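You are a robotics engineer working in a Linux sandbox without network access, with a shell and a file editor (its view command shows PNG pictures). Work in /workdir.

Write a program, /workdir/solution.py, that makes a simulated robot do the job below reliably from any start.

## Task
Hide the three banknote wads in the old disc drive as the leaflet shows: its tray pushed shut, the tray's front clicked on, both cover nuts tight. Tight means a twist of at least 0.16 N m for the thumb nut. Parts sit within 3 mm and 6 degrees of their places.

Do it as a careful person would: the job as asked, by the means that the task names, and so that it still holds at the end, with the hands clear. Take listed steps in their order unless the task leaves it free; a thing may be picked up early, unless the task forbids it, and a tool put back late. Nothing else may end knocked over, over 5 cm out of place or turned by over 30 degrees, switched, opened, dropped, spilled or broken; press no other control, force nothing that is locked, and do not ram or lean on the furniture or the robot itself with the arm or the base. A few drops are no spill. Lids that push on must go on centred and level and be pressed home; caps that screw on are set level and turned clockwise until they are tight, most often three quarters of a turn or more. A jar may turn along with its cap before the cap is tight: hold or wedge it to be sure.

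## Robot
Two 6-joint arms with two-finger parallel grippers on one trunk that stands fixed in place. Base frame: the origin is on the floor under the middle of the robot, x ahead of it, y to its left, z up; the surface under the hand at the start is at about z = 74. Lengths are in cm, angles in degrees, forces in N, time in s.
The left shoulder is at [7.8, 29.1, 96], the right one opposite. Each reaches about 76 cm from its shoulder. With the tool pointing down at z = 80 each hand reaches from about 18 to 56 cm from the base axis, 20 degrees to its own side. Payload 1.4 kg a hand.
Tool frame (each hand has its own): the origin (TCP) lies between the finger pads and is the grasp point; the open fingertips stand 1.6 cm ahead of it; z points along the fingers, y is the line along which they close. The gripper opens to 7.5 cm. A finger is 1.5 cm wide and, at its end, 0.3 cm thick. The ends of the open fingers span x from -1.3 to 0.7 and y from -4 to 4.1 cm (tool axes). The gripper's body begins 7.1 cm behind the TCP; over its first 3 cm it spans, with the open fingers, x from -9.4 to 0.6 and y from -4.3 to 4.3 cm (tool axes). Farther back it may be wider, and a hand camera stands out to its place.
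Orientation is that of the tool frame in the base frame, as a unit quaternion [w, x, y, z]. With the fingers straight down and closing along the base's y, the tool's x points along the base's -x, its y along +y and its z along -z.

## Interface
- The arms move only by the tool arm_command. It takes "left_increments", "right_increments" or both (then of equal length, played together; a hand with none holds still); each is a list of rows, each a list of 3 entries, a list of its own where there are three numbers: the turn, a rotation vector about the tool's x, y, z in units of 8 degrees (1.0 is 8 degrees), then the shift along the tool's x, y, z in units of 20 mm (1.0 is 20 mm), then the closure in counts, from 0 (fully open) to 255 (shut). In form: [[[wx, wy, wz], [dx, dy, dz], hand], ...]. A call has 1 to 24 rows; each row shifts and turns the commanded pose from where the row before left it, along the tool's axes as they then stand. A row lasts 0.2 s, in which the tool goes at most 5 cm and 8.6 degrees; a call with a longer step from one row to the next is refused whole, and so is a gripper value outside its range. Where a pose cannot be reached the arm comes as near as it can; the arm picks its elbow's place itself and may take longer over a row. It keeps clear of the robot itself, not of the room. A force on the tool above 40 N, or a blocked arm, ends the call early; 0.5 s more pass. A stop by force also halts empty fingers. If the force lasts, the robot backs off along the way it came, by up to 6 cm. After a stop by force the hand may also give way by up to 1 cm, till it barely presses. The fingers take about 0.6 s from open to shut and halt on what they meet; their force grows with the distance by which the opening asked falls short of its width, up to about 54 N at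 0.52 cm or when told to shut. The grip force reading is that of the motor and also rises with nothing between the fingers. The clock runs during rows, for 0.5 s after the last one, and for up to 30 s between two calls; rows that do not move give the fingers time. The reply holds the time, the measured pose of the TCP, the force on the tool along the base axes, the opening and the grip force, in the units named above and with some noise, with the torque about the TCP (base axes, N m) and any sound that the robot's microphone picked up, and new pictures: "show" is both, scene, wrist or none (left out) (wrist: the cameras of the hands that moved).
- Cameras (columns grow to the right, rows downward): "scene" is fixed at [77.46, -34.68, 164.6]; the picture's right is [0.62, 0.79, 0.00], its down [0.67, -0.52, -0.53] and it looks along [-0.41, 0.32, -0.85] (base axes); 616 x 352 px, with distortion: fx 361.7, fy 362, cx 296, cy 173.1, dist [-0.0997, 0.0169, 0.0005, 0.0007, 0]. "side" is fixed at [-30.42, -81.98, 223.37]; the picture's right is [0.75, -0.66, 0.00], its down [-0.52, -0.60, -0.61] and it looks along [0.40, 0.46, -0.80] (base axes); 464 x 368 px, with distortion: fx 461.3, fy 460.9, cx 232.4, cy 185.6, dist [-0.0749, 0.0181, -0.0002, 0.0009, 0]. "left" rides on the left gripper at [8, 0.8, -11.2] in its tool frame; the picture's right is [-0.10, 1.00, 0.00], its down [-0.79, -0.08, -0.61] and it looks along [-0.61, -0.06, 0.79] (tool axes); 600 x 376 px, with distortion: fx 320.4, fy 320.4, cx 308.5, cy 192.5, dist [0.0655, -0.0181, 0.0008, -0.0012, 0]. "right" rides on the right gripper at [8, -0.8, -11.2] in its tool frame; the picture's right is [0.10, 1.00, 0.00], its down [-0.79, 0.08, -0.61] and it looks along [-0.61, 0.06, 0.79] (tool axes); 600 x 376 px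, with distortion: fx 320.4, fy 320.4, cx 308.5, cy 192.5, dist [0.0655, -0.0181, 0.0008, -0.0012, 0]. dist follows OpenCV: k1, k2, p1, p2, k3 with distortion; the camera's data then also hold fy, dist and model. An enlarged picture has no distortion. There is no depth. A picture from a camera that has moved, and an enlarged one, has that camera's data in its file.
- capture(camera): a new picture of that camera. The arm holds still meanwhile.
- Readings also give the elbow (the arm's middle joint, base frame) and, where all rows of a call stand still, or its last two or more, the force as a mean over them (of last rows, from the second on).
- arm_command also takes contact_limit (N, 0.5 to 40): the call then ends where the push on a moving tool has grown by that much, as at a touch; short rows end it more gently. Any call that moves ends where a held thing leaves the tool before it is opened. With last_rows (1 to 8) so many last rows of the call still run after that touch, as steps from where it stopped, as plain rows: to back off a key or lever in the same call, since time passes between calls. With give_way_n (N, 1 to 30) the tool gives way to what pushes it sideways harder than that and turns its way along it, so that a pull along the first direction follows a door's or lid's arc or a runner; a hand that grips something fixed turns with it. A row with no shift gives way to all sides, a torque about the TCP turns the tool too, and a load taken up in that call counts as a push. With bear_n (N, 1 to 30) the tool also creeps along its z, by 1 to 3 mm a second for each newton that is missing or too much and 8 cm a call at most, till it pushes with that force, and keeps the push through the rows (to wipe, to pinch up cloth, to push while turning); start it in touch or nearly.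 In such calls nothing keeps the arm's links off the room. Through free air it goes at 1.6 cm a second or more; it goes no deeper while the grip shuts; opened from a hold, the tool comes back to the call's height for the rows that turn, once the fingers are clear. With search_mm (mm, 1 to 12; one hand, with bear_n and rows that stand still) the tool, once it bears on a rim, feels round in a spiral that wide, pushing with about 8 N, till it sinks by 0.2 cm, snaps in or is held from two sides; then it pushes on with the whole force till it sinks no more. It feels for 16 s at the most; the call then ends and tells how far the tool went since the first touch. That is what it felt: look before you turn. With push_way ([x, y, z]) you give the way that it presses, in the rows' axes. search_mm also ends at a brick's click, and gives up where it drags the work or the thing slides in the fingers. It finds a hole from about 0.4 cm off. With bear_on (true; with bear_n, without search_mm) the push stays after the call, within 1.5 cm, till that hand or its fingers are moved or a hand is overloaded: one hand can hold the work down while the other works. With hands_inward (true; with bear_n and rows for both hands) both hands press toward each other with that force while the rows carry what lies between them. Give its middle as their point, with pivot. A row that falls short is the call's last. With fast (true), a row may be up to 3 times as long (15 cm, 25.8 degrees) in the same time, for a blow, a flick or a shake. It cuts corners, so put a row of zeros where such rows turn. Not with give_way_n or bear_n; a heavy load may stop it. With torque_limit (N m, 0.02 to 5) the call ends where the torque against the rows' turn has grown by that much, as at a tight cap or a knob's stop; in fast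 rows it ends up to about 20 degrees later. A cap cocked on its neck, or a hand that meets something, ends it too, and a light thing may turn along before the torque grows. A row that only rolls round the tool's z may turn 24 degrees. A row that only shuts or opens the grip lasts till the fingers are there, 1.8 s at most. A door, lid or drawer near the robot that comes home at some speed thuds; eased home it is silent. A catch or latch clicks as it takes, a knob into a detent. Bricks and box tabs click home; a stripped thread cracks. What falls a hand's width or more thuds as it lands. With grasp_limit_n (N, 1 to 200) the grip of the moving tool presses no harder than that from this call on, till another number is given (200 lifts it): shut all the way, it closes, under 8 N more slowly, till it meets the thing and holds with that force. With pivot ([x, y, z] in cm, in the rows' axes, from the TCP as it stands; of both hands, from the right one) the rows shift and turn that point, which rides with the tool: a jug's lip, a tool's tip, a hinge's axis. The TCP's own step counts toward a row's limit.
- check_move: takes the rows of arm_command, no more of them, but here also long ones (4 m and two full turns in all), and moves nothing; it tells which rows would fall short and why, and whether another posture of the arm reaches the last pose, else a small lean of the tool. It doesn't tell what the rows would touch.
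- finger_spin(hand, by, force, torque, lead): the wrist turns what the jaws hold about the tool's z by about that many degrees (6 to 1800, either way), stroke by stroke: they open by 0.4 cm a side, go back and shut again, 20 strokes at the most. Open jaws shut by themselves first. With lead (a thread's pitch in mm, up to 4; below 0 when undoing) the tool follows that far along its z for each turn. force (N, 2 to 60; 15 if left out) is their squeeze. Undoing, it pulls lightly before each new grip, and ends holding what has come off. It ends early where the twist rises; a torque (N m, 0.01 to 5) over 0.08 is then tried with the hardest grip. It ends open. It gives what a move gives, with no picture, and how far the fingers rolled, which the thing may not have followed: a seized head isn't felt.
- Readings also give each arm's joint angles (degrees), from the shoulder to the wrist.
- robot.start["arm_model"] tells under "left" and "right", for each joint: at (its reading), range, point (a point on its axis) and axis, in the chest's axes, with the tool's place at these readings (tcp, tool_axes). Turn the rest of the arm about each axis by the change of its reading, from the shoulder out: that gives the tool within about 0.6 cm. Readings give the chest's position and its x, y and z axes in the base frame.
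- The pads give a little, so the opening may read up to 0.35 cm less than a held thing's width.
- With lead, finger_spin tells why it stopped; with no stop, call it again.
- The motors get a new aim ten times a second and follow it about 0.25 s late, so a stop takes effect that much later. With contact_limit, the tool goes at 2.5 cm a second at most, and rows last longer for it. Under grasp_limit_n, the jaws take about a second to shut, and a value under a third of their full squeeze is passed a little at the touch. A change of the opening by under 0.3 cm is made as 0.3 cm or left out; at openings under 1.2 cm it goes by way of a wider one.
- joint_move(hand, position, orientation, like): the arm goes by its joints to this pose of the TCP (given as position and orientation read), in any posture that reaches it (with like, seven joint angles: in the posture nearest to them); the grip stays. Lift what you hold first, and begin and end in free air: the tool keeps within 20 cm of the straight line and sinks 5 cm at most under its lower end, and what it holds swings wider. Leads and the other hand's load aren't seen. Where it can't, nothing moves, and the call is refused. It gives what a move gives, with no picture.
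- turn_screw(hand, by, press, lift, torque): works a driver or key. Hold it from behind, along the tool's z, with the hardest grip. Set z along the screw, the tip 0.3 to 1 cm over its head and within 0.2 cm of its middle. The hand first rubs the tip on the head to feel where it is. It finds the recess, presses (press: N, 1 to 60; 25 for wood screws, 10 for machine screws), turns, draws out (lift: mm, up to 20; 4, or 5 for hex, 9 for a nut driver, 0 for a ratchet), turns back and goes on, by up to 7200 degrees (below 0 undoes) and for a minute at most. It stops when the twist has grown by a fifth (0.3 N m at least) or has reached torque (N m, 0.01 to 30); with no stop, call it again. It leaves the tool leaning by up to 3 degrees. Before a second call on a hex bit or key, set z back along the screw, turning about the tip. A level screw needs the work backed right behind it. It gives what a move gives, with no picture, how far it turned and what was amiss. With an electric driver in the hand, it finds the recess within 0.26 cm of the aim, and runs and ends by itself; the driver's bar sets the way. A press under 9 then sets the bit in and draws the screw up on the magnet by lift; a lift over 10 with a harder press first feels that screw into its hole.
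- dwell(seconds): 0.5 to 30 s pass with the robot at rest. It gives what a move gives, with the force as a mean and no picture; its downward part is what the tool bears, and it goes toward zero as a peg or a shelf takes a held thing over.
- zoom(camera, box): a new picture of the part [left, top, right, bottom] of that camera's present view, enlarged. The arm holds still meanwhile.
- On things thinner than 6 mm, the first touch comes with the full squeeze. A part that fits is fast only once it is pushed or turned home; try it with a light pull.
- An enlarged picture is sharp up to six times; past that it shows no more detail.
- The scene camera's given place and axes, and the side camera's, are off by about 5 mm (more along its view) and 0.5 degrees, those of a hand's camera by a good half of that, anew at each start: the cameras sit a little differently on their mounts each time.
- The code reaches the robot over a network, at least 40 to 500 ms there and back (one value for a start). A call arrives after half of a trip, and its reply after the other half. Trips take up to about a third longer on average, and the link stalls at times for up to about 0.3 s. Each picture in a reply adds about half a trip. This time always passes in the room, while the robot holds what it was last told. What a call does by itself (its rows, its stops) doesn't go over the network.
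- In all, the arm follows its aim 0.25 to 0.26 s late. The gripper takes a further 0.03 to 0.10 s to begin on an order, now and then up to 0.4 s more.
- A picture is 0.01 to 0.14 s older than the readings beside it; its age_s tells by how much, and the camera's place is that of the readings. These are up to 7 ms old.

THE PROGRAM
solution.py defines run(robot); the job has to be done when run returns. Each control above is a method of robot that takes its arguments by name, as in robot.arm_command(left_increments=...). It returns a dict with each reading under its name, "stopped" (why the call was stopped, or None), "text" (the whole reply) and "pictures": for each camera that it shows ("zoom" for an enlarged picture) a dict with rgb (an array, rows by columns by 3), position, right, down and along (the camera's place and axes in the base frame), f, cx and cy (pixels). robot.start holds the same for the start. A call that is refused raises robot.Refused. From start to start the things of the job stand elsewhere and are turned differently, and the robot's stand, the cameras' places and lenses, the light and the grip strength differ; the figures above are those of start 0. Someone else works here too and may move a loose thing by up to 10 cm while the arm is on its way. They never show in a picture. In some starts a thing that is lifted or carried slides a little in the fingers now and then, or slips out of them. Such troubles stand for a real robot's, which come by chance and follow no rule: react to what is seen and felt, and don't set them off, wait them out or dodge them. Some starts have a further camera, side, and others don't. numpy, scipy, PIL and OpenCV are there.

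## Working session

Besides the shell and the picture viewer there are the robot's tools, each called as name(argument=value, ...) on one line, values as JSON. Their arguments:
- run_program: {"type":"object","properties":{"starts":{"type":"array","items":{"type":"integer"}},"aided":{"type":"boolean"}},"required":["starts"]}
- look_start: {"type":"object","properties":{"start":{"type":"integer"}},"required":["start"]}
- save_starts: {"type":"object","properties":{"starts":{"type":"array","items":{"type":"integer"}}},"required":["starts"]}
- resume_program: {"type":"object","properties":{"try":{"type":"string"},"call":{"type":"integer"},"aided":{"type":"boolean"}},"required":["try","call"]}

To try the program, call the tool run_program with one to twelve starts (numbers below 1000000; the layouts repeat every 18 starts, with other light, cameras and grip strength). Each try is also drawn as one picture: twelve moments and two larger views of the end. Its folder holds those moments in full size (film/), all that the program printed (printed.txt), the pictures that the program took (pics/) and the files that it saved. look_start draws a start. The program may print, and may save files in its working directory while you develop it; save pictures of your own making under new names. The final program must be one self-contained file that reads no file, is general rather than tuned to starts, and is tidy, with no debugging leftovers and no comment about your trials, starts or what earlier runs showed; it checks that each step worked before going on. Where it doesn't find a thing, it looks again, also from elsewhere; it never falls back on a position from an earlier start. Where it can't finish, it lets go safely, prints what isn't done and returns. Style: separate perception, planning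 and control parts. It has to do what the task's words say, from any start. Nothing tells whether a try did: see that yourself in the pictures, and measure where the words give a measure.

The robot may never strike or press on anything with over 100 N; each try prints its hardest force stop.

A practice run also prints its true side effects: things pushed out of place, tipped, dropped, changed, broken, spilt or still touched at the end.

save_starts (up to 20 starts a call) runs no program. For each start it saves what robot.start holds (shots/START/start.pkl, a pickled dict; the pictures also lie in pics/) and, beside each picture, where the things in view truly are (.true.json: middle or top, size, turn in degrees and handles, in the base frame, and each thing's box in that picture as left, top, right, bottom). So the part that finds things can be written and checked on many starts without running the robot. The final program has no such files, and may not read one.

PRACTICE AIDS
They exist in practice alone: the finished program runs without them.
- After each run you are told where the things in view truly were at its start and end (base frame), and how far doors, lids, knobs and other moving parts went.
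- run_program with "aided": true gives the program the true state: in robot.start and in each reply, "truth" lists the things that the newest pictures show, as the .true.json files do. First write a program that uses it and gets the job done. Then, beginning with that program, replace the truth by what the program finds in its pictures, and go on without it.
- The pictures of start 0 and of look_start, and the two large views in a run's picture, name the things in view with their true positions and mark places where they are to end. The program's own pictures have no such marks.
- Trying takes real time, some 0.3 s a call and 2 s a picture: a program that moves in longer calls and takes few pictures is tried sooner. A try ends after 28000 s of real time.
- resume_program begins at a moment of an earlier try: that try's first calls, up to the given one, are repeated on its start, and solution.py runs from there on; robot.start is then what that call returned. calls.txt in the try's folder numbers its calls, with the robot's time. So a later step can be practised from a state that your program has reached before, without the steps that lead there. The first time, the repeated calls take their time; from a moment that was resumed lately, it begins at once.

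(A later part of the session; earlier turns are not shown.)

```bash
cd /workdir && awk '/===== 5/{f=1} f' runs/030_start49/log.txt | cut -c1-220 | head -120
```

```text
===== 5 slim wad into the tray call 227 cpu 71
 227  seat slim wad
 227    fetch slim wad
 227      transfer slim wad -> (<right p25 h-0 w5.08> [0.00 -3.12 3.05 y-0.0 t0.0] True) (0) 
 227      pick slim wad <right p25 h-0 w5.08>
 229        look right 0.69 [-0.2   0.04 -0.2   0.13  0.49 -0.06] wad:0.02/4 wad:0.93/101[-11.02 -33.05 0.66 y-0.2 t0.1] nut:0.71/7
 231        look right 0.63 [-0.05  0.05 -0.02  0.08  0.07  0.11] wad:0.00/1 card:0.03/11 wad:0.89/105[-10.99 -33.05 0.65 y-0.2 t0.1]
 232        settle [-11.46 -33.05 4.23 y-0.2 t155.0] 0.15 -> None (0) [-0.03 -0.01 -0.18 -0.09  0.15 -0.04]
 234        look right 0.70 [-0.07 -0.02 -0.03 -0.02  0.18  0.04] wad:0.00/1 card:0.06/11 wad:0.87/103[-10.98 -33.03 0.64 y-0.2 t0.1]
 235        settle [-11.45 -33.03 2.42 y-0.2 t154.9] 0.09 2.00 -> None (1) [-0.04 -0.08  0.09 -0.15 -0.13 -0.24]
 236        shut 15 -> None (1) (5.04, 11.2)
 238        look right 0.49 [ 0.03  0.01  0.02  0.04 -0.05 -0.  ] wad:0.00/1 card:0.00/11 wad*:0.83/74[-10.94 -33.00 3.17 y-0.3 t0.4]
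 238      pick  -> True (11) 
 238    fetch  -> [0.00 -3.12 3.05 y-0.0 t0.0] (11) 
 238    insert slim wad [0.00 -3.12 3.05 y-0.0 t0.0] 0.17
 238      line_up slim wad [0.00 -3.12 3.05 y-0.0 t0.0] [[0.  0.  2. ] [0.  0.  0.6]]
 240        look right 0.74 [ 0.01 -0.08  0.02  0.05  0.01  0.05] card:0.72/29 wad*:0.58/74[0.18 -3.22 6.35 y0.0 t1.8] cover:0.60/11
 242        settle [-0.27 -3.13 6.69 y-0.2 t156.8] 0.15 4.12 3 -> None (2) [ 0.02 -0.05 -0.12 -0.02  0.55 -0.08]
 243        look right 0.75 [-0.02  0.01  0.01  0.05 -0.01  0.04] card:0.71/37 wad*:0.76/75[0.00 -3.11 5.13 y0.1 t0.8] cover:0.58/9
 245        settle [-0.29 -3.12 5.35 y-0.3 t155.5] 0.15 4.12 3 -> None (2) [ 0.   -0.03 -0.1  -0.09 -0.45 -0.14]
 246        look right 0.63 [ 0.05 -0.12  0.   -0.07 -0.02 -0.05] card:0.58/24 wad*:0.80/75[-0.03 -3.24 3.61 y-0.0 t0.6]
 250        settle [-0.30 -3.12 5.36 y-0.3 t155.6] 0.06 4.12 -> None (4) [ 0.02 -0.05  0.05  0.16 -0.26 -0.11]
 251        look right 0.64 [-0.03  0.   -0.06  0.05  0.05 -0.01] card:0.62/27 wad*:0.61/75[-0.50 -3.12 3.64 y-0.0 t4.8]
 260        settle [0.16 -3.11 5.17 y-0.0 t160.9] 0.06 4.12 -> None (9) [ 0.04 -0.03  0.02 -0.46  0.72 -0.06]
 261        look right 0.67 [-0.01 -0.1   0.05 -0.    0.02 -0.04] card:0.62/28 wad*:0.57/77[-0.04 -3.21 3.69 y-0.4 t2.6] cover:0.67/6
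Starting over: the hand does not get where it should be
 273  regroup 
 275    look right 0.55 [ 0.11 -0.96 -0.23 -0.96  0.48 -1.32] card:0.65/34 wad*:0.50/77[-0.42 -3.92 8.28 y-0.5 t0.5] cover:0.61/15
===== 5 slim wad into the tray call 275 cpu 74
 275  seat slim wad
 275    fetch slim wad
 275    fetch  -> [0.00 -3.12 3.05 y-0.0 t0.0] (0) 
 275    insert slim wad [0.00 -3.12 3.05 y-0.0 t0.0] 0.17
 275      line_up slim wad [0.00 -3.12 3.05 y-0.0 t0.0] [[0.  0.  2. ] [0.  0.  0.6]]
 277        look right 0.48 [ 0.06 -0.3   0.07 -0.04  0.08 -0.39] card:0.64/35 wad*:0.55/79[0.19 -3.39 6.10 y-0.2 t0.6] cover:0.50/13
 280        settle [-0.08 -3.12 6.76 y-0.1 t162.8] 0.15 4.12 3 -> None (3) [ 0.19  0.13 -0.1   0.07 -0.06 -0.11]
 281        look right 0.56 [-0.09 -0.12 -0.08  0.16  0.33 -0.16] card:0.69/43 wad*:0.76/79[-0.26 -3.30 5.29 y-0.0 t0.2] cover:0.47/13
 284        settle [-0.09 -3.12 5.36 y-0.1 t162.9] 0.15 4.12 3 -> None (3) [ 0.11  0.08 -0.4   0.09 -0.23  0.02]
 285        look right 0.61 [-0.07 -0.02 -0.02  0.18  0.04 -0.01] card:0.70/32 wad*:0.73/79[-0.26 -3.33 3.41 y-0.1 t0.3] cover:0.40/7
 295        settle [-0.09 -3.12 5.36 y-0.1 t163.2] 0.06 4.12 -> None (10) [-0.    0.04 -0.05 -0.24  0.32  0.03]
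 296        look right 0.65 [-0.03 -0.04 -0.05  0.07  0.02 -0.  ] card:0.77/36 wad*:0.57/75[-0.31 -3.23 3.79 y-0.1 t6.0] cover:0.56/7
 306        settle [0.24 -3.13 5.15 y-0.1 t168.9] 0.06 4.12 -> None (10) [ 0.39  0.06 -0.03 -2.13  3.86 -0.26]
 307        look right 0.46 [ 0.13 -0.46 -0.01 -0.36  0.06 -0.54] card:0.66/30 wad*:0.76/77[-0.22 -3.64 3.52 y-0.7 t2.7] cover:0.40/7
Starting over: the hand does not get where it should be
 319  regroup 
 321    look right 0.74 [ 0.04 -0.06 -0.03  0.17  0.03 -0.31] card:0.76/38 wad*:0.59/75[-1.65 -4.02 8.96 y-0.4 t5.2] cover:0.84/19
===== 5 slim wad into the tray call 321 cpu 77
 321  seat slim wad
 321    fetch slim wad
 321    fetch  -> [0.00 -3.12 3.05 y-0.0 t0.0] (0) 
 321    insert slim wad [0.00 -3.12 3.05 y-0.0 t0.0] 0.17
 321      line_up slim wad [0.00 -3.12 3.05 y-0.0 t0.0] [[0.  0.  2. ] [0.  0.  0.6]]
 323        look right 0.71 [-0.06 -0.12 -0.06 -0.02  0.18 -0.22] card:0.73/31 wad*:0.70/77[-3.37 -5.11 3.77 y0.1 t8.8] cover:0.55/10
Starting over: the hand does not get where it should be
 336  regroup 
 338    look right 0.77 [ 0.02 -0.08  0.04  0.06 -0.05 -0.15] card:0.69/42 wad*:0.51/77[-2.70 -4.91 9.09 y-0.0 t3.8] cover:0.83/17
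===== 5 slim wad into the tray call 338 cpu 78
 338  seat slim wad
 338    fetch slim wad
 338    fetch  -> [0.00 -3.12 3.05 y-0.0 t0.0] (0) 
 338    insert slim wad [0.00 -3.12 3.05 y-0.0 t0.0] 0.17
 338      line_up slim wad [0.00 -3.12 3.05 y-0.0 t0.0] [[0.  0.  2. ] [0.  0.  0.6]]
 340        look right 0.71 [-0.06 -0.19 -0.19 -0.13  0.3  -0.26] card:0.72/31 wad*:0.45/77[-1.52 -4.21 3.23 y-0.3 t3.6] cover:0.62/7
Starting over: the hand does not get where it should be
 352  regroup 
 354    look right 0.75 [ 0.14 -0.21  0.04 -0.03 -0.12 -0.46] card:0.71/42 wad*:0.61/77[-2.80 -4.60 7.99 y0.2 t4.3] cover:0.83/17
===== 5 slim wad into the tray call 354 cpu 79
 354  seat slim wad
 354    fetch slim wad
 354    fetch  -> [0.00 -3.12 3.05 y-0.0 t0.0] (0) 
 354    insert slim wad [0.00 -3.12 3.05 y-0.0 t0.0] 0.17
 354      line_up slim wad [0.00 -3.12 3.05 y-0.0 t0.0] [[0.  0.  2. ] [0.  0.  0.6]]
 356        look right 0.70 [ 0.01 -0.09  0.01  0.09  0.04 -0.13] card:0.72/33 wad*:0.69/78[-0.99 -3.89 3.96 y-0.1 t1.9] cover:0.59/8
Starting over: the hand does not get where it should be
 368  regroup 
 370    look right 0.78 [ 0.1  -0.25 -0.01 -0.19 -0.02 -0.38] card:0.70/43 wad*:0.56/76[-2.59 -4.84 9.42 y-0.1 t3.0] cover:0.84/17
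===== 5 slim wad into the tray call 370 cpu 80
 370  seat slim wad
 370    fetch slim wad
 370    fetch  -> [0.00 -3.12 3.05 y-0.0 t0.0] (0) 
 370    insert slim wad [0.00 -3.12 3.05 y-0.0 t0.0] 0.17
 370      line_up slim wad [0.00 -3.12 3.05 y-0.0 t0.0] [[0.  0.  2. ] [0.  0.  0.6]]
 372        look right 0.69 [-0.04 -0.16 -0.05  0.    0.27 -0.14] card:0.71/41 wad*:0.75/75[-0.90 -3.91 5.03 y-0.8 t2.9] cover:0.63/10
Starting over: the hand does not get where it should be
 374  regroup 
 376    look right 0.74 [ 0.03 -0.02 -0.07 -0.05 -0.04 -0.11] card:0.74/38 wad*:0.59/73[-3.92 -5.88 7.89 y-0.4 t5.8] cover:0.83/16
===== 5 slim wad into the tray call 376 cpu 80
 376  seat slim wad
 376    fetch slim wad
 376    fetch  -> [0.00 -3.12 3.05 y-0.0 t0.0] (0) 
 376    insert slim wad [0.00 -3.12 3.05 y-0.0 t0.0] 0.17
 376      line_up slim wad [0.00 -3.12 3.05 y-0.0 t0.0] [[0.  0.  2. ] [0.  0.  0.6]]
 378        look right 0.71 [ 0.05 -0.33 -0.04 -0.18  0.18 -0.52] card:0.68/33 wad*:0.69/73[-1.60 -4.56 4.59 y-0.7 t1.7] cover:0.58/9
 380          STOPPED stopped in row 8 (right hand): the force on the tool passed its limit at 45 N (the readings are from after the stop); the commanded pose is now the measured one
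Starting over: stopped in row 8 (right hand): the force on the tool passed its limit at 45 N (the readings are from after the stop); the commanded pose is now the measured one
 380  regroup 
 382    look right 0.74 [ 0.08 -0.14 -0.   -0.08 -0.06 -0.21] card:0.74/39 wad*:0.73/73[-3.05 -5.24 7.81 y0.0 t4.0] cover:0.79/15
===== 5 slim wad into the tray call 382 cpu 81
 382  seat slim wad
 382    fetch slim wad
 382    fetch  -> [0.00 -3.12 3.05 y-0.0 t0.0] (0) 
 382    insert slim wad [0.00 -3.12 3.05 y-0.0 t0.0] 0.17
 382      line_up slim wad [0.00 -3.12 3.05 y-0.0 t0.0] [[0.  0.  2. ] [0.  0.  0.6]]
 384        look right 0.75 [-0.2   0.1   0.01  0.01  0.18  0.32] card:0.74/40 wad*:0.69/73[-2.00 -3.61 4.25 y0.6 t1.6] cover:0.65/12
 390        settle [0.24 -3.13 6.33 y0.5 t165.8] 0.15 4.12 3 -> None (6) [-0.01  0.03  0.13 -1.55  2.64 -0.41]
 391        look right 0.69 [ 0.11 -0.2   0.04 -0.   -0.06 -0.23] card:0.69/31 wad*:0.80/73[0.09 -3.50 4.39 y-0.2 t2.4] cover:0.63/8
 392        settle [0.24 -3.13 4.92 y0.5 t165.7] 0.15 4.12 3 -> None (1) [-0.06 -0.12 -0.06 -1.37  2.4   0.18]
 393        look right 0.61 [ 0.05 -0.33 -0.12 -0.19  0.22 -0.38] card:0.65/30 wad*:0.76/73[0.13 -3.22 3.56 y-0.5 t2.5] cover:0.72/7
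 403        settle [0.24 -3.13 4.92 y0.6 t165.7] 0.06 4.12 -> None (10) [ 0.08 -0.06  0.06 -1.44  1.87 -0.05]
 404        look right FAILED 0.10 [0. 0. 0. 0. 0. 0.] wad*:0.81/73[0.24 -3.74 3.93 y-1.2 t2.1]
Starting over: the drive is not seen where it should be
 404  regroup 
 406    look right 0.80 [-0.   -0.02 -0.04  0.1   0.09 -0.21] card:0.76/32 wad*:0.53/75[-1.06 -4.61 9.11 y-0.9 t3.9] cover:0.77/27
===== 5 slim wad into the tray call 406 cpu 82
 406  seat slim wad
 406    fetch slim wad
 406    fetch  -> [0.00 -3.12 3.05 y-0.0 t0.0] (0) 
 406    insert slim wad [0.00 -3.12 3.05 y-0.0 t0.0] 0.17
 406      line_up slim wad [0.00 -3.12 3.05 y-0.0 t0.0] [[0.  0.  2. ] [0.  0.  0.6]]
 408        look right 0.75 [-0.    0.36  0.09  0.3  -0.3   0.45] card:0.74/39 wad*:0.76/73[-0.16 -3.38 4.91 y-0.6 t3.8] cover:0.60/9
```

View /workdir/runs/030_start49/film.png

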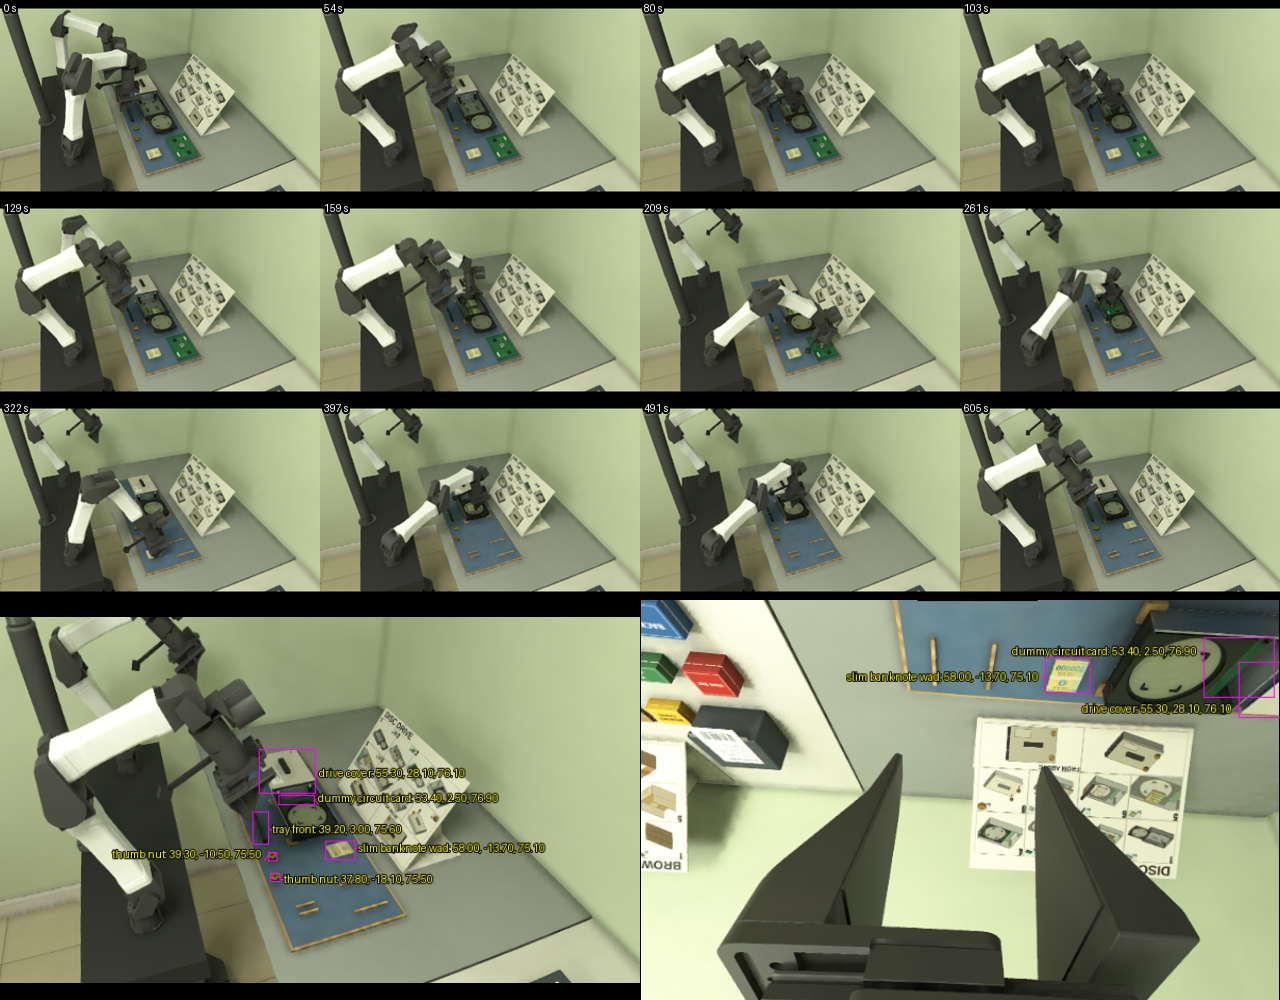

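```bash
cd /workdir && wc -l src/*.py
```

```text
   123 src/a_base.py
    99 src/b_shape.py
   163 src/c_models.py
   350 src/d_track.py
    64 src/e_filter.py
   351 src/f_find.py
   254 src/g_plan.py
   220 src/h_arm.py
   491 src/i_job.py
  2115 total
```

```bash
cd /workdir && cat src/i_job.py
```

```text
# ======================================================================================================================
# The job
# ======================================================================================================================

class Unfinished(Exception):
    """A step could not be done."""


class Job:
    PARKING = np.array([0.0, -20, 90, 78, 90, 0])
    BOARD_MIDDLE, BOARD_REACH = (-3.5, -3), (20, 42)

    def __init__(self, robot):
        pictures = robot.start["pictures"]
        self.robot, self.scene = robot, Scene(make_parts())
        self.world, _ = locate_board(pictures["scene"], self.scene)
        self.arms = [Arm(robot, name, self.world) for name in ("left", "right")]
        self.eyes = {arm: Eye(arm, other, self.scene, pictures[arm.name]) for arm, other in (self.arms, self.arms[::-1])}
        self.planner = Planner(self.arms, self.scene)
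        self.parked = set()
        for arm, eye in self.eyes.items():
            eye.look(pictures[arm.name])

    def steps(self):
        first, second, card, slim, front, cover, near_nut, far_nut = self.scene.parts
        return [("finding the parts", self.survey),
                ("first thick wad into its pocket", lambda: self.seat(first)),
                ("second thick wad into its pocket", lambda: self.seat(second)),
                ("circuit card onto its posts", lambda: self.seat(card)),
                ("tray pushed shut", self.shut_tray),
                ("slim wad into the tray", lambda: self.seat(slim)),
                ("tray front clicked on", lambda: self.click_on(front)),
                ("cover on", lambda: self.seat(cover)),
                ("first nut tight", lambda: self.screw_on(near_nut)),
                ("second nut tight", lambda: self.screw_on(far_nut))]

    def persist(self, step):
        """Does a step, taking it up again after each mishap."""
        for attempt in range(9):
            try:
                if attempt:
                    self.regroup()
                return step()
            except Mishap as mishap:
                print(f"Starting over: {mishap}")
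        raise Unfinished("it went wrong again and again")

    def regroup(self):
        """Lifts the hands clear after a mishap and makes sure of where the board is."""
        for arm in self.arms:
            part = self.load(arm)
            if part and self.has_left(part):
                arm.open(part.grasp.wide)
                part.pose, part.grasp, part.missed = arm.tool @ part.pose, None, True
            elif part is None and arm.closure == 255 and arm.opening > 0.5:
                arm.open(arm.opening + 1)
            if arm not in self.parked:
                arm.glide(raised(arm.tool, max(0.0, 11 - arm.tool[2, 3])))
                if not self.eyes[arm].look(arm.picture()):
                    self.get_bearings()

    def get_bearings(self):
        for arm in self.arms:
            self.park(arm)
        world, match = locate_board(self.robot.capture(camera="scene")["pictures"]["scene"], self.scene)
        world = world if match > 0.4 else self.world
        for arm in self.arms:
            arm.filter.follow_board(inverse(self.world) @ world, 0.8, 1.0)
            self.eyes[arm].look(arm.picture())
        self.world = world

    # Moving and looking

    def look(self, arm):
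        part = self.load(arm)
        if part and self.has_left(part):
            raise Mishap(f"the {part.name} has left the fingers")
        if not self.eyes[arm].look(arm.picture()):
            raise Mishap("the drive is not seen where it should be")
        return self.eyes[arm].view

    def load(self, arm):
        return next((part for part in self.scene.parts if part.holder is arm), None)

    @staticmethod
    def has_left(part):
        return "left the tool" in (part.holder.reply["stopped"] or "") or part.holder.opening < part.grasp.width - 0.6

    def park(self, arm):
        if arm not in self.parked:
            arm.follow(self.planner.route(arm, arm.filter.tool(self.PARKING), self.load(arm)))
            self.parked.add(arm)

    def travel(self, arm, target, alone=True):
        """Takes an arm to a pose over the board, by default with the other one out of its way."""
        for other in self.arms:
            if other is not arm and alone:
                self.park(other)
        self.parked.discard(arm)
        arm.follow(self.planner.route(arm, target, self.load(arm)))

    def view_from(self, points, eye, arms=None):
        """Looks at these points from eye with whichever hand suits. Returns the view, or None."""
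        arm, tool = self.planner.viewpoint(points, np.array(eye, float), arms)
        if arm is None:
            return None
        self.travel(arm, tool, alone=arms is None)
        if arm.closure:
            arm.open(WIDEST)
        return self.look(arm)

    def view_round(self, x, y, distance, arms=None):
        """Looks at the board round a place."""
        for back in (0.4, 0.7, 1.0):
            eye = (x, y, 0) + unit(np.array([-back, 0, 1])) * distance
            view = self.view_from(grid((x - distance / 6, x + distance / 6), (y - distance / 2, y + distance / 2), [0]), eye, arms)
            if view is not None:
                return [view]
        return []

    def survey(self):
        first, second, card, slim, front, cover, *nuts = self.scene.parts
        views = [eye.view for eye in self.eyes.values() if eye.match >= 0.4]
        for x, last in ((-12, False), (2, False), (-9, True)):
            for arm, y in zip(self.arms, (19, -22)):
                views += self.view_round(x, y, 36, [arm])
            for part in (cover, card, first, second, slim, front, *nuts):
                if part.pose is None:
                    find(views, part, self.scene, self.BOARD_MIDDLE, self.BOARD_REACH, wary=not last)
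            views, missing = [], [part.name for part in self.scene.parts if part.pose is None]
            if not missing:
                break
        else:
            raise Unfinished("not found: " + ", ".join(missing))
        sort_wads(first, second, slim)
        self.scene.stands = [Body(part.shape, raised(part.pose, -part.shape.corners[:, 2].max())) for part in (card, slim)]

    def spot(self, arm, part):
        """Looks for a lying part where it should be, and then round about. Returns whether it was seen."""
        view = self.look(arm)
        if not part.seen:
            part.missed = not find([view], part, self.scene, part.pose[:2, 3], 12, 5.5)
        return part.seen

    def recover(self, part):
        """Looks round the place where a part last was, and then all over the board."""
        views = []
        for x, y, distance in [(*part.pose[:2, 3], 26), (*part.pose[:2, 3], 34), *grid((-13, 2), (0, 24, -26), [34])]:
            new = self.view_round(x, y, distance)
            if find(new, part, self.scene, (x, y), (14, 21), 5.5):
                return
            views += new
        if not find(views, part, self.scene, self.BOARD_MIDDLE, self.BOARD_REACH, 5.5, wary=False):
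            raise Unfinished(f"the {part.name} was lost from sight")

    # Picking and putting

    @staticmethod
    def grip(part, grasp, place):
        """Shuts the fingers on a part that is at this place. Returns whether they have it."""
        arm = grasp.arm
        in_hand = inverse(arm.tool) @ place
        arm.shut(part.squeeze)
        if not grasp.fits(arm.opening):
            arm.open(grasp.wide)
            return False
        part.pose = shifted(in_hand, (0, -(in_hand @ grasp.tool)[1, 3], 0))
        part.grasp, part.doubt = grasp, part.doubt + spread(0.04, 0.8)
        return True

    def pick(self, part, grasp):
        """Takes hold of a part. Returns whether the hand has it."""
        arm, planned = grasp.arm, part.body().corners()

        def still_there():
            shift = abs(part.body().corners() - planned).max() if self.spot(arm, part) else np.inf
            return shift < 0.4 or (shift < 1.5 and grasp.is_free(self.scene, part, part.pose, grasp.wide))

        self.travel(arm, raised(part.pose @ grasp.tool, 6))
        if arm.closure:
            arm.open(WIDEST)
        if not still_there():
            return False
        if not grasp.is_free(self.scene, part, raised(part.pose, 1), WIDEST):
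            arm.open(grasp.wide)
        arm.glide(raised(part.pose @ grasp.tool, 2.0))
        if not still_there():
            return False
        arm.open(grasp.wide)
        arm.settle(raised(part.pose @ grasp.tool, 1.8), 0.15)
        arm.glide(raised(part.pose @ grasp.tool, 0.3), 0.5)
        if not still_there():
            return False
        arm.settle(part.pose @ grasp.tool, 0.09, 2.0)
        if not self.grip(part, grasp, part.pose):
            return False
        arm.glide(raised(arm.tool, 2.5), 0.5)
        self.look(arm)
        return True

    def release(self, part):
        """Opens the fingers and draws them up."""
        arm = part.holder
        arm.relax()
        arm.open(part.grasp.loose)
        part.pose, part.grasp, part.doubt = arm.tool @ part.pose, None, spread(0.15, 1.5)
        arm.glide(raised(arm.tool, 3), 0.5)

    def set_down(self, part, place):
        """Lays a held part on the board."""
        arm = part.holder
        if place is None:
            raise Unfinished(f"there is no place to lay the {part.name} down")
        self.travel(arm, raised(place, 2) @ inverse(part.pose))
        self.look(arm)
        arm.settle(raised(place, 0.8) @ inverse(part.pose), 0.15, part.radius, 3)
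        arm.lower(raised(place, -0.15) @ inverse(part.pose), 0, 0.5)
        self.release(part)
        self.spot(arm, part)

    def fetch(self, part):
        """Gets a part into a hand that can put it in, with stops to change the grasp. Returns its goal."""
        for _ in range(8):
            if part.holder:
                goal = self.planner.goal_in_hand(part)
                if goal is not None:
                    return goal
                self.set_down(part, self.planner.place_aside(part))
            if part.missed:
                self.recover(part)
            if part.shape is FRONT and not self.is_upright(part):
                self.turn_over(part)
                continue
            grasp, place, final = self.planner.transfer(part)
            if grasp is None:
                raise Unfinished(f"no hand can bring the {part.name} to its place")
            if self.pick(part, grasp):
                if final:
                    return place
                self.set_down(part, place)
        raise Mishap(f"the {part.name} could not be picked up")

    def line_up(self, part, place, approach):
        """Carries a held part by these offsets from its place and holds it just over it."""
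        arm = part.holder

        def tool(offset):
            return shifted(place, offset) @ inverse(part.pose)

        if len(approach) > 1:
            self.travel(arm, raised(tool(approach[0]), 1))
        for offset in approach:
            self.look(arm)
            arm.settle(tool(offset), 0.15, part.radius, 3)
        for _ in range(3):
            self.look(arm)
            if arm.aside(offset_between(arm.tool, tool(approach[-1])), part.radius) < 0.07:
                break
            arm.settle(tool(approach[-1]), 0.06, part.radius)

    def insert(self, part, place, depth):
        """Lowers a held part into its place, if need be a few times. Returns whether it came within depth of it."""
        arm = part.holder
        for attempt in range(10):
            aim = shifted(place, spiral(attempt, 0.06))
            self.line_up(part, aim, part.approach[-1 if attempt else 0:])
            if arm.lower(raised(aim, -0.1) @ inverse(part.pose), part.radius) - 0.1 < depth:
                return True
            arm.glide(raised(arm.tool, 0.6), 0.5)
        return False

    @staticmethod
    def is_seated(part, within=0.28):
        if part.holder or part.missed or not part.seen:
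            return False
        return abs(part.body().corners() - apply(part.goals(yaw_of(part.pose))[0], part.shape.corners)).max() < within

    def seat(self, part):
        for _ in range(4):
            place, arm = self.fetch(part), part.holder
            if self.insert(part, place, 0.17):
                self.release(part)
                self.spot(arm, part)
                if self.is_seated(part):
                    return
            else:
                self.set_down(part, self.planner.place_aside(part))
        raise Unfinished(f"the {part.name} does not sit in its place")

    # The tray and its front

    def shut_tray(self):
        for _ in range(3):
            start, end = (pose((0, y, 2.1)) for y in (-12.3 - self.scene.tray_out, -10.9))
            grasp = self.planner.poke([start, end], (0,))
            arm = grasp.arm
            self.travel(arm, raised(start, 5) @ grasp.tool)
            self.look(arm)
            arm.open(0)
            arm.glide(start @ grasp.tool)
            self.look(arm)
            left = arm.push(end @ grasp.tool, (0, 1, 0), 12)
            arm.relax()
            self.scene.tray_out = max(0.0, left - 0.4)
            arm.glide(shifted(arm.tool, (0, -1.5, 0)))
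            arm.glide(raised(arm.tool, 6))
            arm.open(WIDEST)
            self.scene.tray_out, match = find_tray(self.look(arm), self.scene)
            if match > 0.45 and self.scene.tray_out < 0.2:
                return
        raise Unfinished("the tray does not stay shut")

    def inspect(self, front):
        """Looks at the front from its sides to tell which way up it lies."""
        across, fits = turn(z=wrap(yaw_of(front.pose), 180)) @ (-1, 0, 0), []
        for side in (0.8, -0.8, 1.2, -1.2):
            view = self.view_from(front.body().corners(), front.pose[:3, 3] + unit(across * side + UP) * 22)
            if view is not None:
                front.pose = fit_lengthwise(view, front, self.scene, front.pose).pose
                middle = front.pose[:2, 3]
                place = flat_pose(*middle, self.scene.surface(middle[None], front)[0], yaw_of(front.pose))
                fits.append(fit_any_way_up(view, front, self.scene, place))
                evidence = np.sum([[body.evidence for body in row] for row in fits], axis=0)
                if np.diff(np.sort(evidence))[-1] > 10 and len(fits) > 1:
                    break
        best = max((row[evidence.argmax()] for row in fits), key=lambda body: body.evidence, default=None)
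        if best is None or best.match < 0.55:
            front.missed = True
            raise Mishap("the tray front is not seen where it was")
        front.pose, front.seen, front.inspected = best.pose, True, True
        front.doubt = front.lying_spread(front.pose, 0.25, 0.05, 0.2, 1.5)

    def is_upright(self, front):
        if not front.inspected:
            self.inspect(front)
        return front.rest_at(front.pose) is UPRIGHT

    def turn_over(self, front):
        """Picks the lying front up and passes it to the other hand, which holds it a quarter turn further round."""
        give, take, place = self.planner.turn_over(front)
        if give is None:
            raise Unfinished("the hands cannot stand the tray front up")
        if not self.pick(front, give) or take is None:
            return
        self.travel(give.arm, place @ inverse(front.pose))
        self.look(give.arm)
        place, arm = give.arm.tool @ front.pose, take.arm
        self.travel(arm, place @ take.tool @ pose((0, 0, -10)), alone=False)
        try:
            arm.open(take.wide + 1)
            for back in (5, 2.2):
                self.look(arm)
                arm.glide(place @ take.tool @ pose((0, 0, -back)))
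                place = find_in_air(self.look(arm), front, self.scene, place)
            arm.glide(place @ take.tool, 0.5)
            arm.settle(place @ take.tool, 0.12, 2, 4)
            front.doubt = spread(0.2, 1.5)
            self.grip(front, take, place)
        finally:
            spare = give if front.grasp is take else take
            spare.arm.open(spare.wide + 1)
            spare.arm.glide(spare.arm.tool @ pose((0, 0, -10)), 0.7)
            self.park(spare.arm)
        self.look(front.holder)

    def set_on_pins(self, front):
        place, arm = self.fetch(front), front.holder
        arm.snapped = False
        if self.insert(front, raised(place, 0.35), 0.15):
            self.release(front)
            self.spot(arm, front)
        else:
            self.set_down(front, self.planner.place_aside(front))

    def press_home(self, front):
        top = raised(pose(front.goal[:3, 3]), 0.76)
        grasp = self.planner.poke([top], (0,))
        arm = grasp.arm
        self.travel(arm, raised(top, 2.5) @ grasp.tool)
        arm.open(0)
        self.look(arm)
        arm.settle(raised(top, 1.0) @ grasp.tool, 0.1, 1)
        arm.push(raised(top, -1) @ grasp.tool, -UP, 33, 0.2)
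        arm.relax()
        arm.glide(raised(arm.tool, 4))
        arm.open(WIDEST)
        front.doubt = spread(0.3, 2)
        self.spot(arm, front)

    def click_on(self, front):
        for _ in range(6):
            if not self.is_seated(front, 0.55):
                self.set_on_pins(front)
            elif any(arm.snapped for arm in self.arms):
                return
            else:
                self.press_home(front)
        raise Unfinished("the tray front does not click on")

    # The nuts

    def try_thread(self, nut, place):
        """Sets the held nut on its stud and turns it a little. Returns whether the thread has taken it."""
        arm, grip = nut.holder, inverse(nut.pose)
        try:
            arm.lower(raised(place, THREAD_LENGTH - 0.1) @ grip, 0, 0.06)
            for angle in np.linspace(0, FIRST_TURN, 8):
                arm.bear(place @ flat_pose(0, 0, 0, angle) @ grip, 0.03, 3)
        except Mishap:
            if self.has_left(nut):
                raise
        return arm.is_tied()

    def start_thread(self, nut):
        for attempt in range(16):
            fresh, place = nut.holder is None, self.fetch(nut)
            place = shifted(place, spiral(attempt, 0.04))
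            self.line_up(nut, place, nut.approach[0 if fresh else -1:])
            if self.try_thread(nut, place):
                self.release(nut)
                nut.pose = raised(nut.goal, THREAD_LENGTH)
                return
            if attempt % 4 == 3 or not nut.seen:
                self.set_down(nut, self.planner.place_aside(nut))
        raise Unfinished("the nut does not take its thread")

    def run_down(self, nut):
        """Turns a nut down its stud, stroke by stroke, and tightens it with the hardest grip."""
        grasp, heading, span = self.planner.stroke(nut)
        if grasp is None:
            raise Unfinished("no hand can turn the nut")
        arm, snug = grasp.arm, False

        def tool(angle, lift=0.0):
            return flat_pose(*nut.pose[:3, 3] + UP * lift, heading - angle) @ grasp.tool

        self.travel(arm, tool(0, 2))
        arm.open(grasp.wide)
        self.look(arm)
        arm.settle(tool(0, 1.6), 0.15, 1, 3)
        arm.glide(tool(0), 0.5)
        for _ in range(int(2 * 360 * THREAD_LENGTH / THREAD_PITCH / span)):
            nut.doubt = nut.doubt + spread(0.05, 0.1)
            self.look(arm)
            arm.settle(tool(0), 0.12, 1, 4)
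            arm.shut(60 if snug else 30)
            if not grasp.fits(arm.opening):
                nut.missed = True
                raise Mishap("the nut is not between the fingers")
            tight = snug and arm.wring(nut.pose[:3, 3], TIGHT + 0.2) > TIGHT + 0.11
            snug = not snug and arm.turn_against([tool(angle, -0.15) for angle in np.linspace(0, span, 24)[1:]], 0.15)
            turned = offset_between(arm.tool, tool(0))[5]
            arm.relax()
            arm.open(grasp.wide)
            if tight:
                return arm.glide(raised(arm.tool, 3), 0.5)
            nut.pose = raised(nut.pose, -THREAD_PITCH * turned / 360)
            arm.follow([tool(angle) for angle in np.linspace(turned, 0, int(abs(turned) / 6.5) + 2)[1:]])
        raise Unfinished("the nut does not come tight")

    def screw_on(self, nut):
        if nut.missed:
            self.recover(nut)
        if nut.holder or np.hypot(*(nut.pose - nut.goal)[:2, 3]) > 0.6:
            self.start_thread(nut)
        self.run_down(nut)

    def clear_hands(self):
        for arm in self.arms:
            part = self.load(arm)
            if part:
                self.set_down(part, self.planner.place_aside(part))
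        for arm in self.arms:
            self.park(arm)


def run(robot):
    job = Job(robot)
    steps_left = job.steps()
    try:
        while steps_left:
            job.persist(steps_left[0][1])
            steps_left.pop(0)
    except (Unfinished, robot.Refused) as trouble:
        print(f"Stopped: {trouble}. Not done: " + "; ".join(name for name, _ in steps_left))
    try:
        job.persist(job.clear_hands)
    except (Unfinished, robot.Refused) as trouble:
        print(f"The hands are not clear: {trouble}")
```

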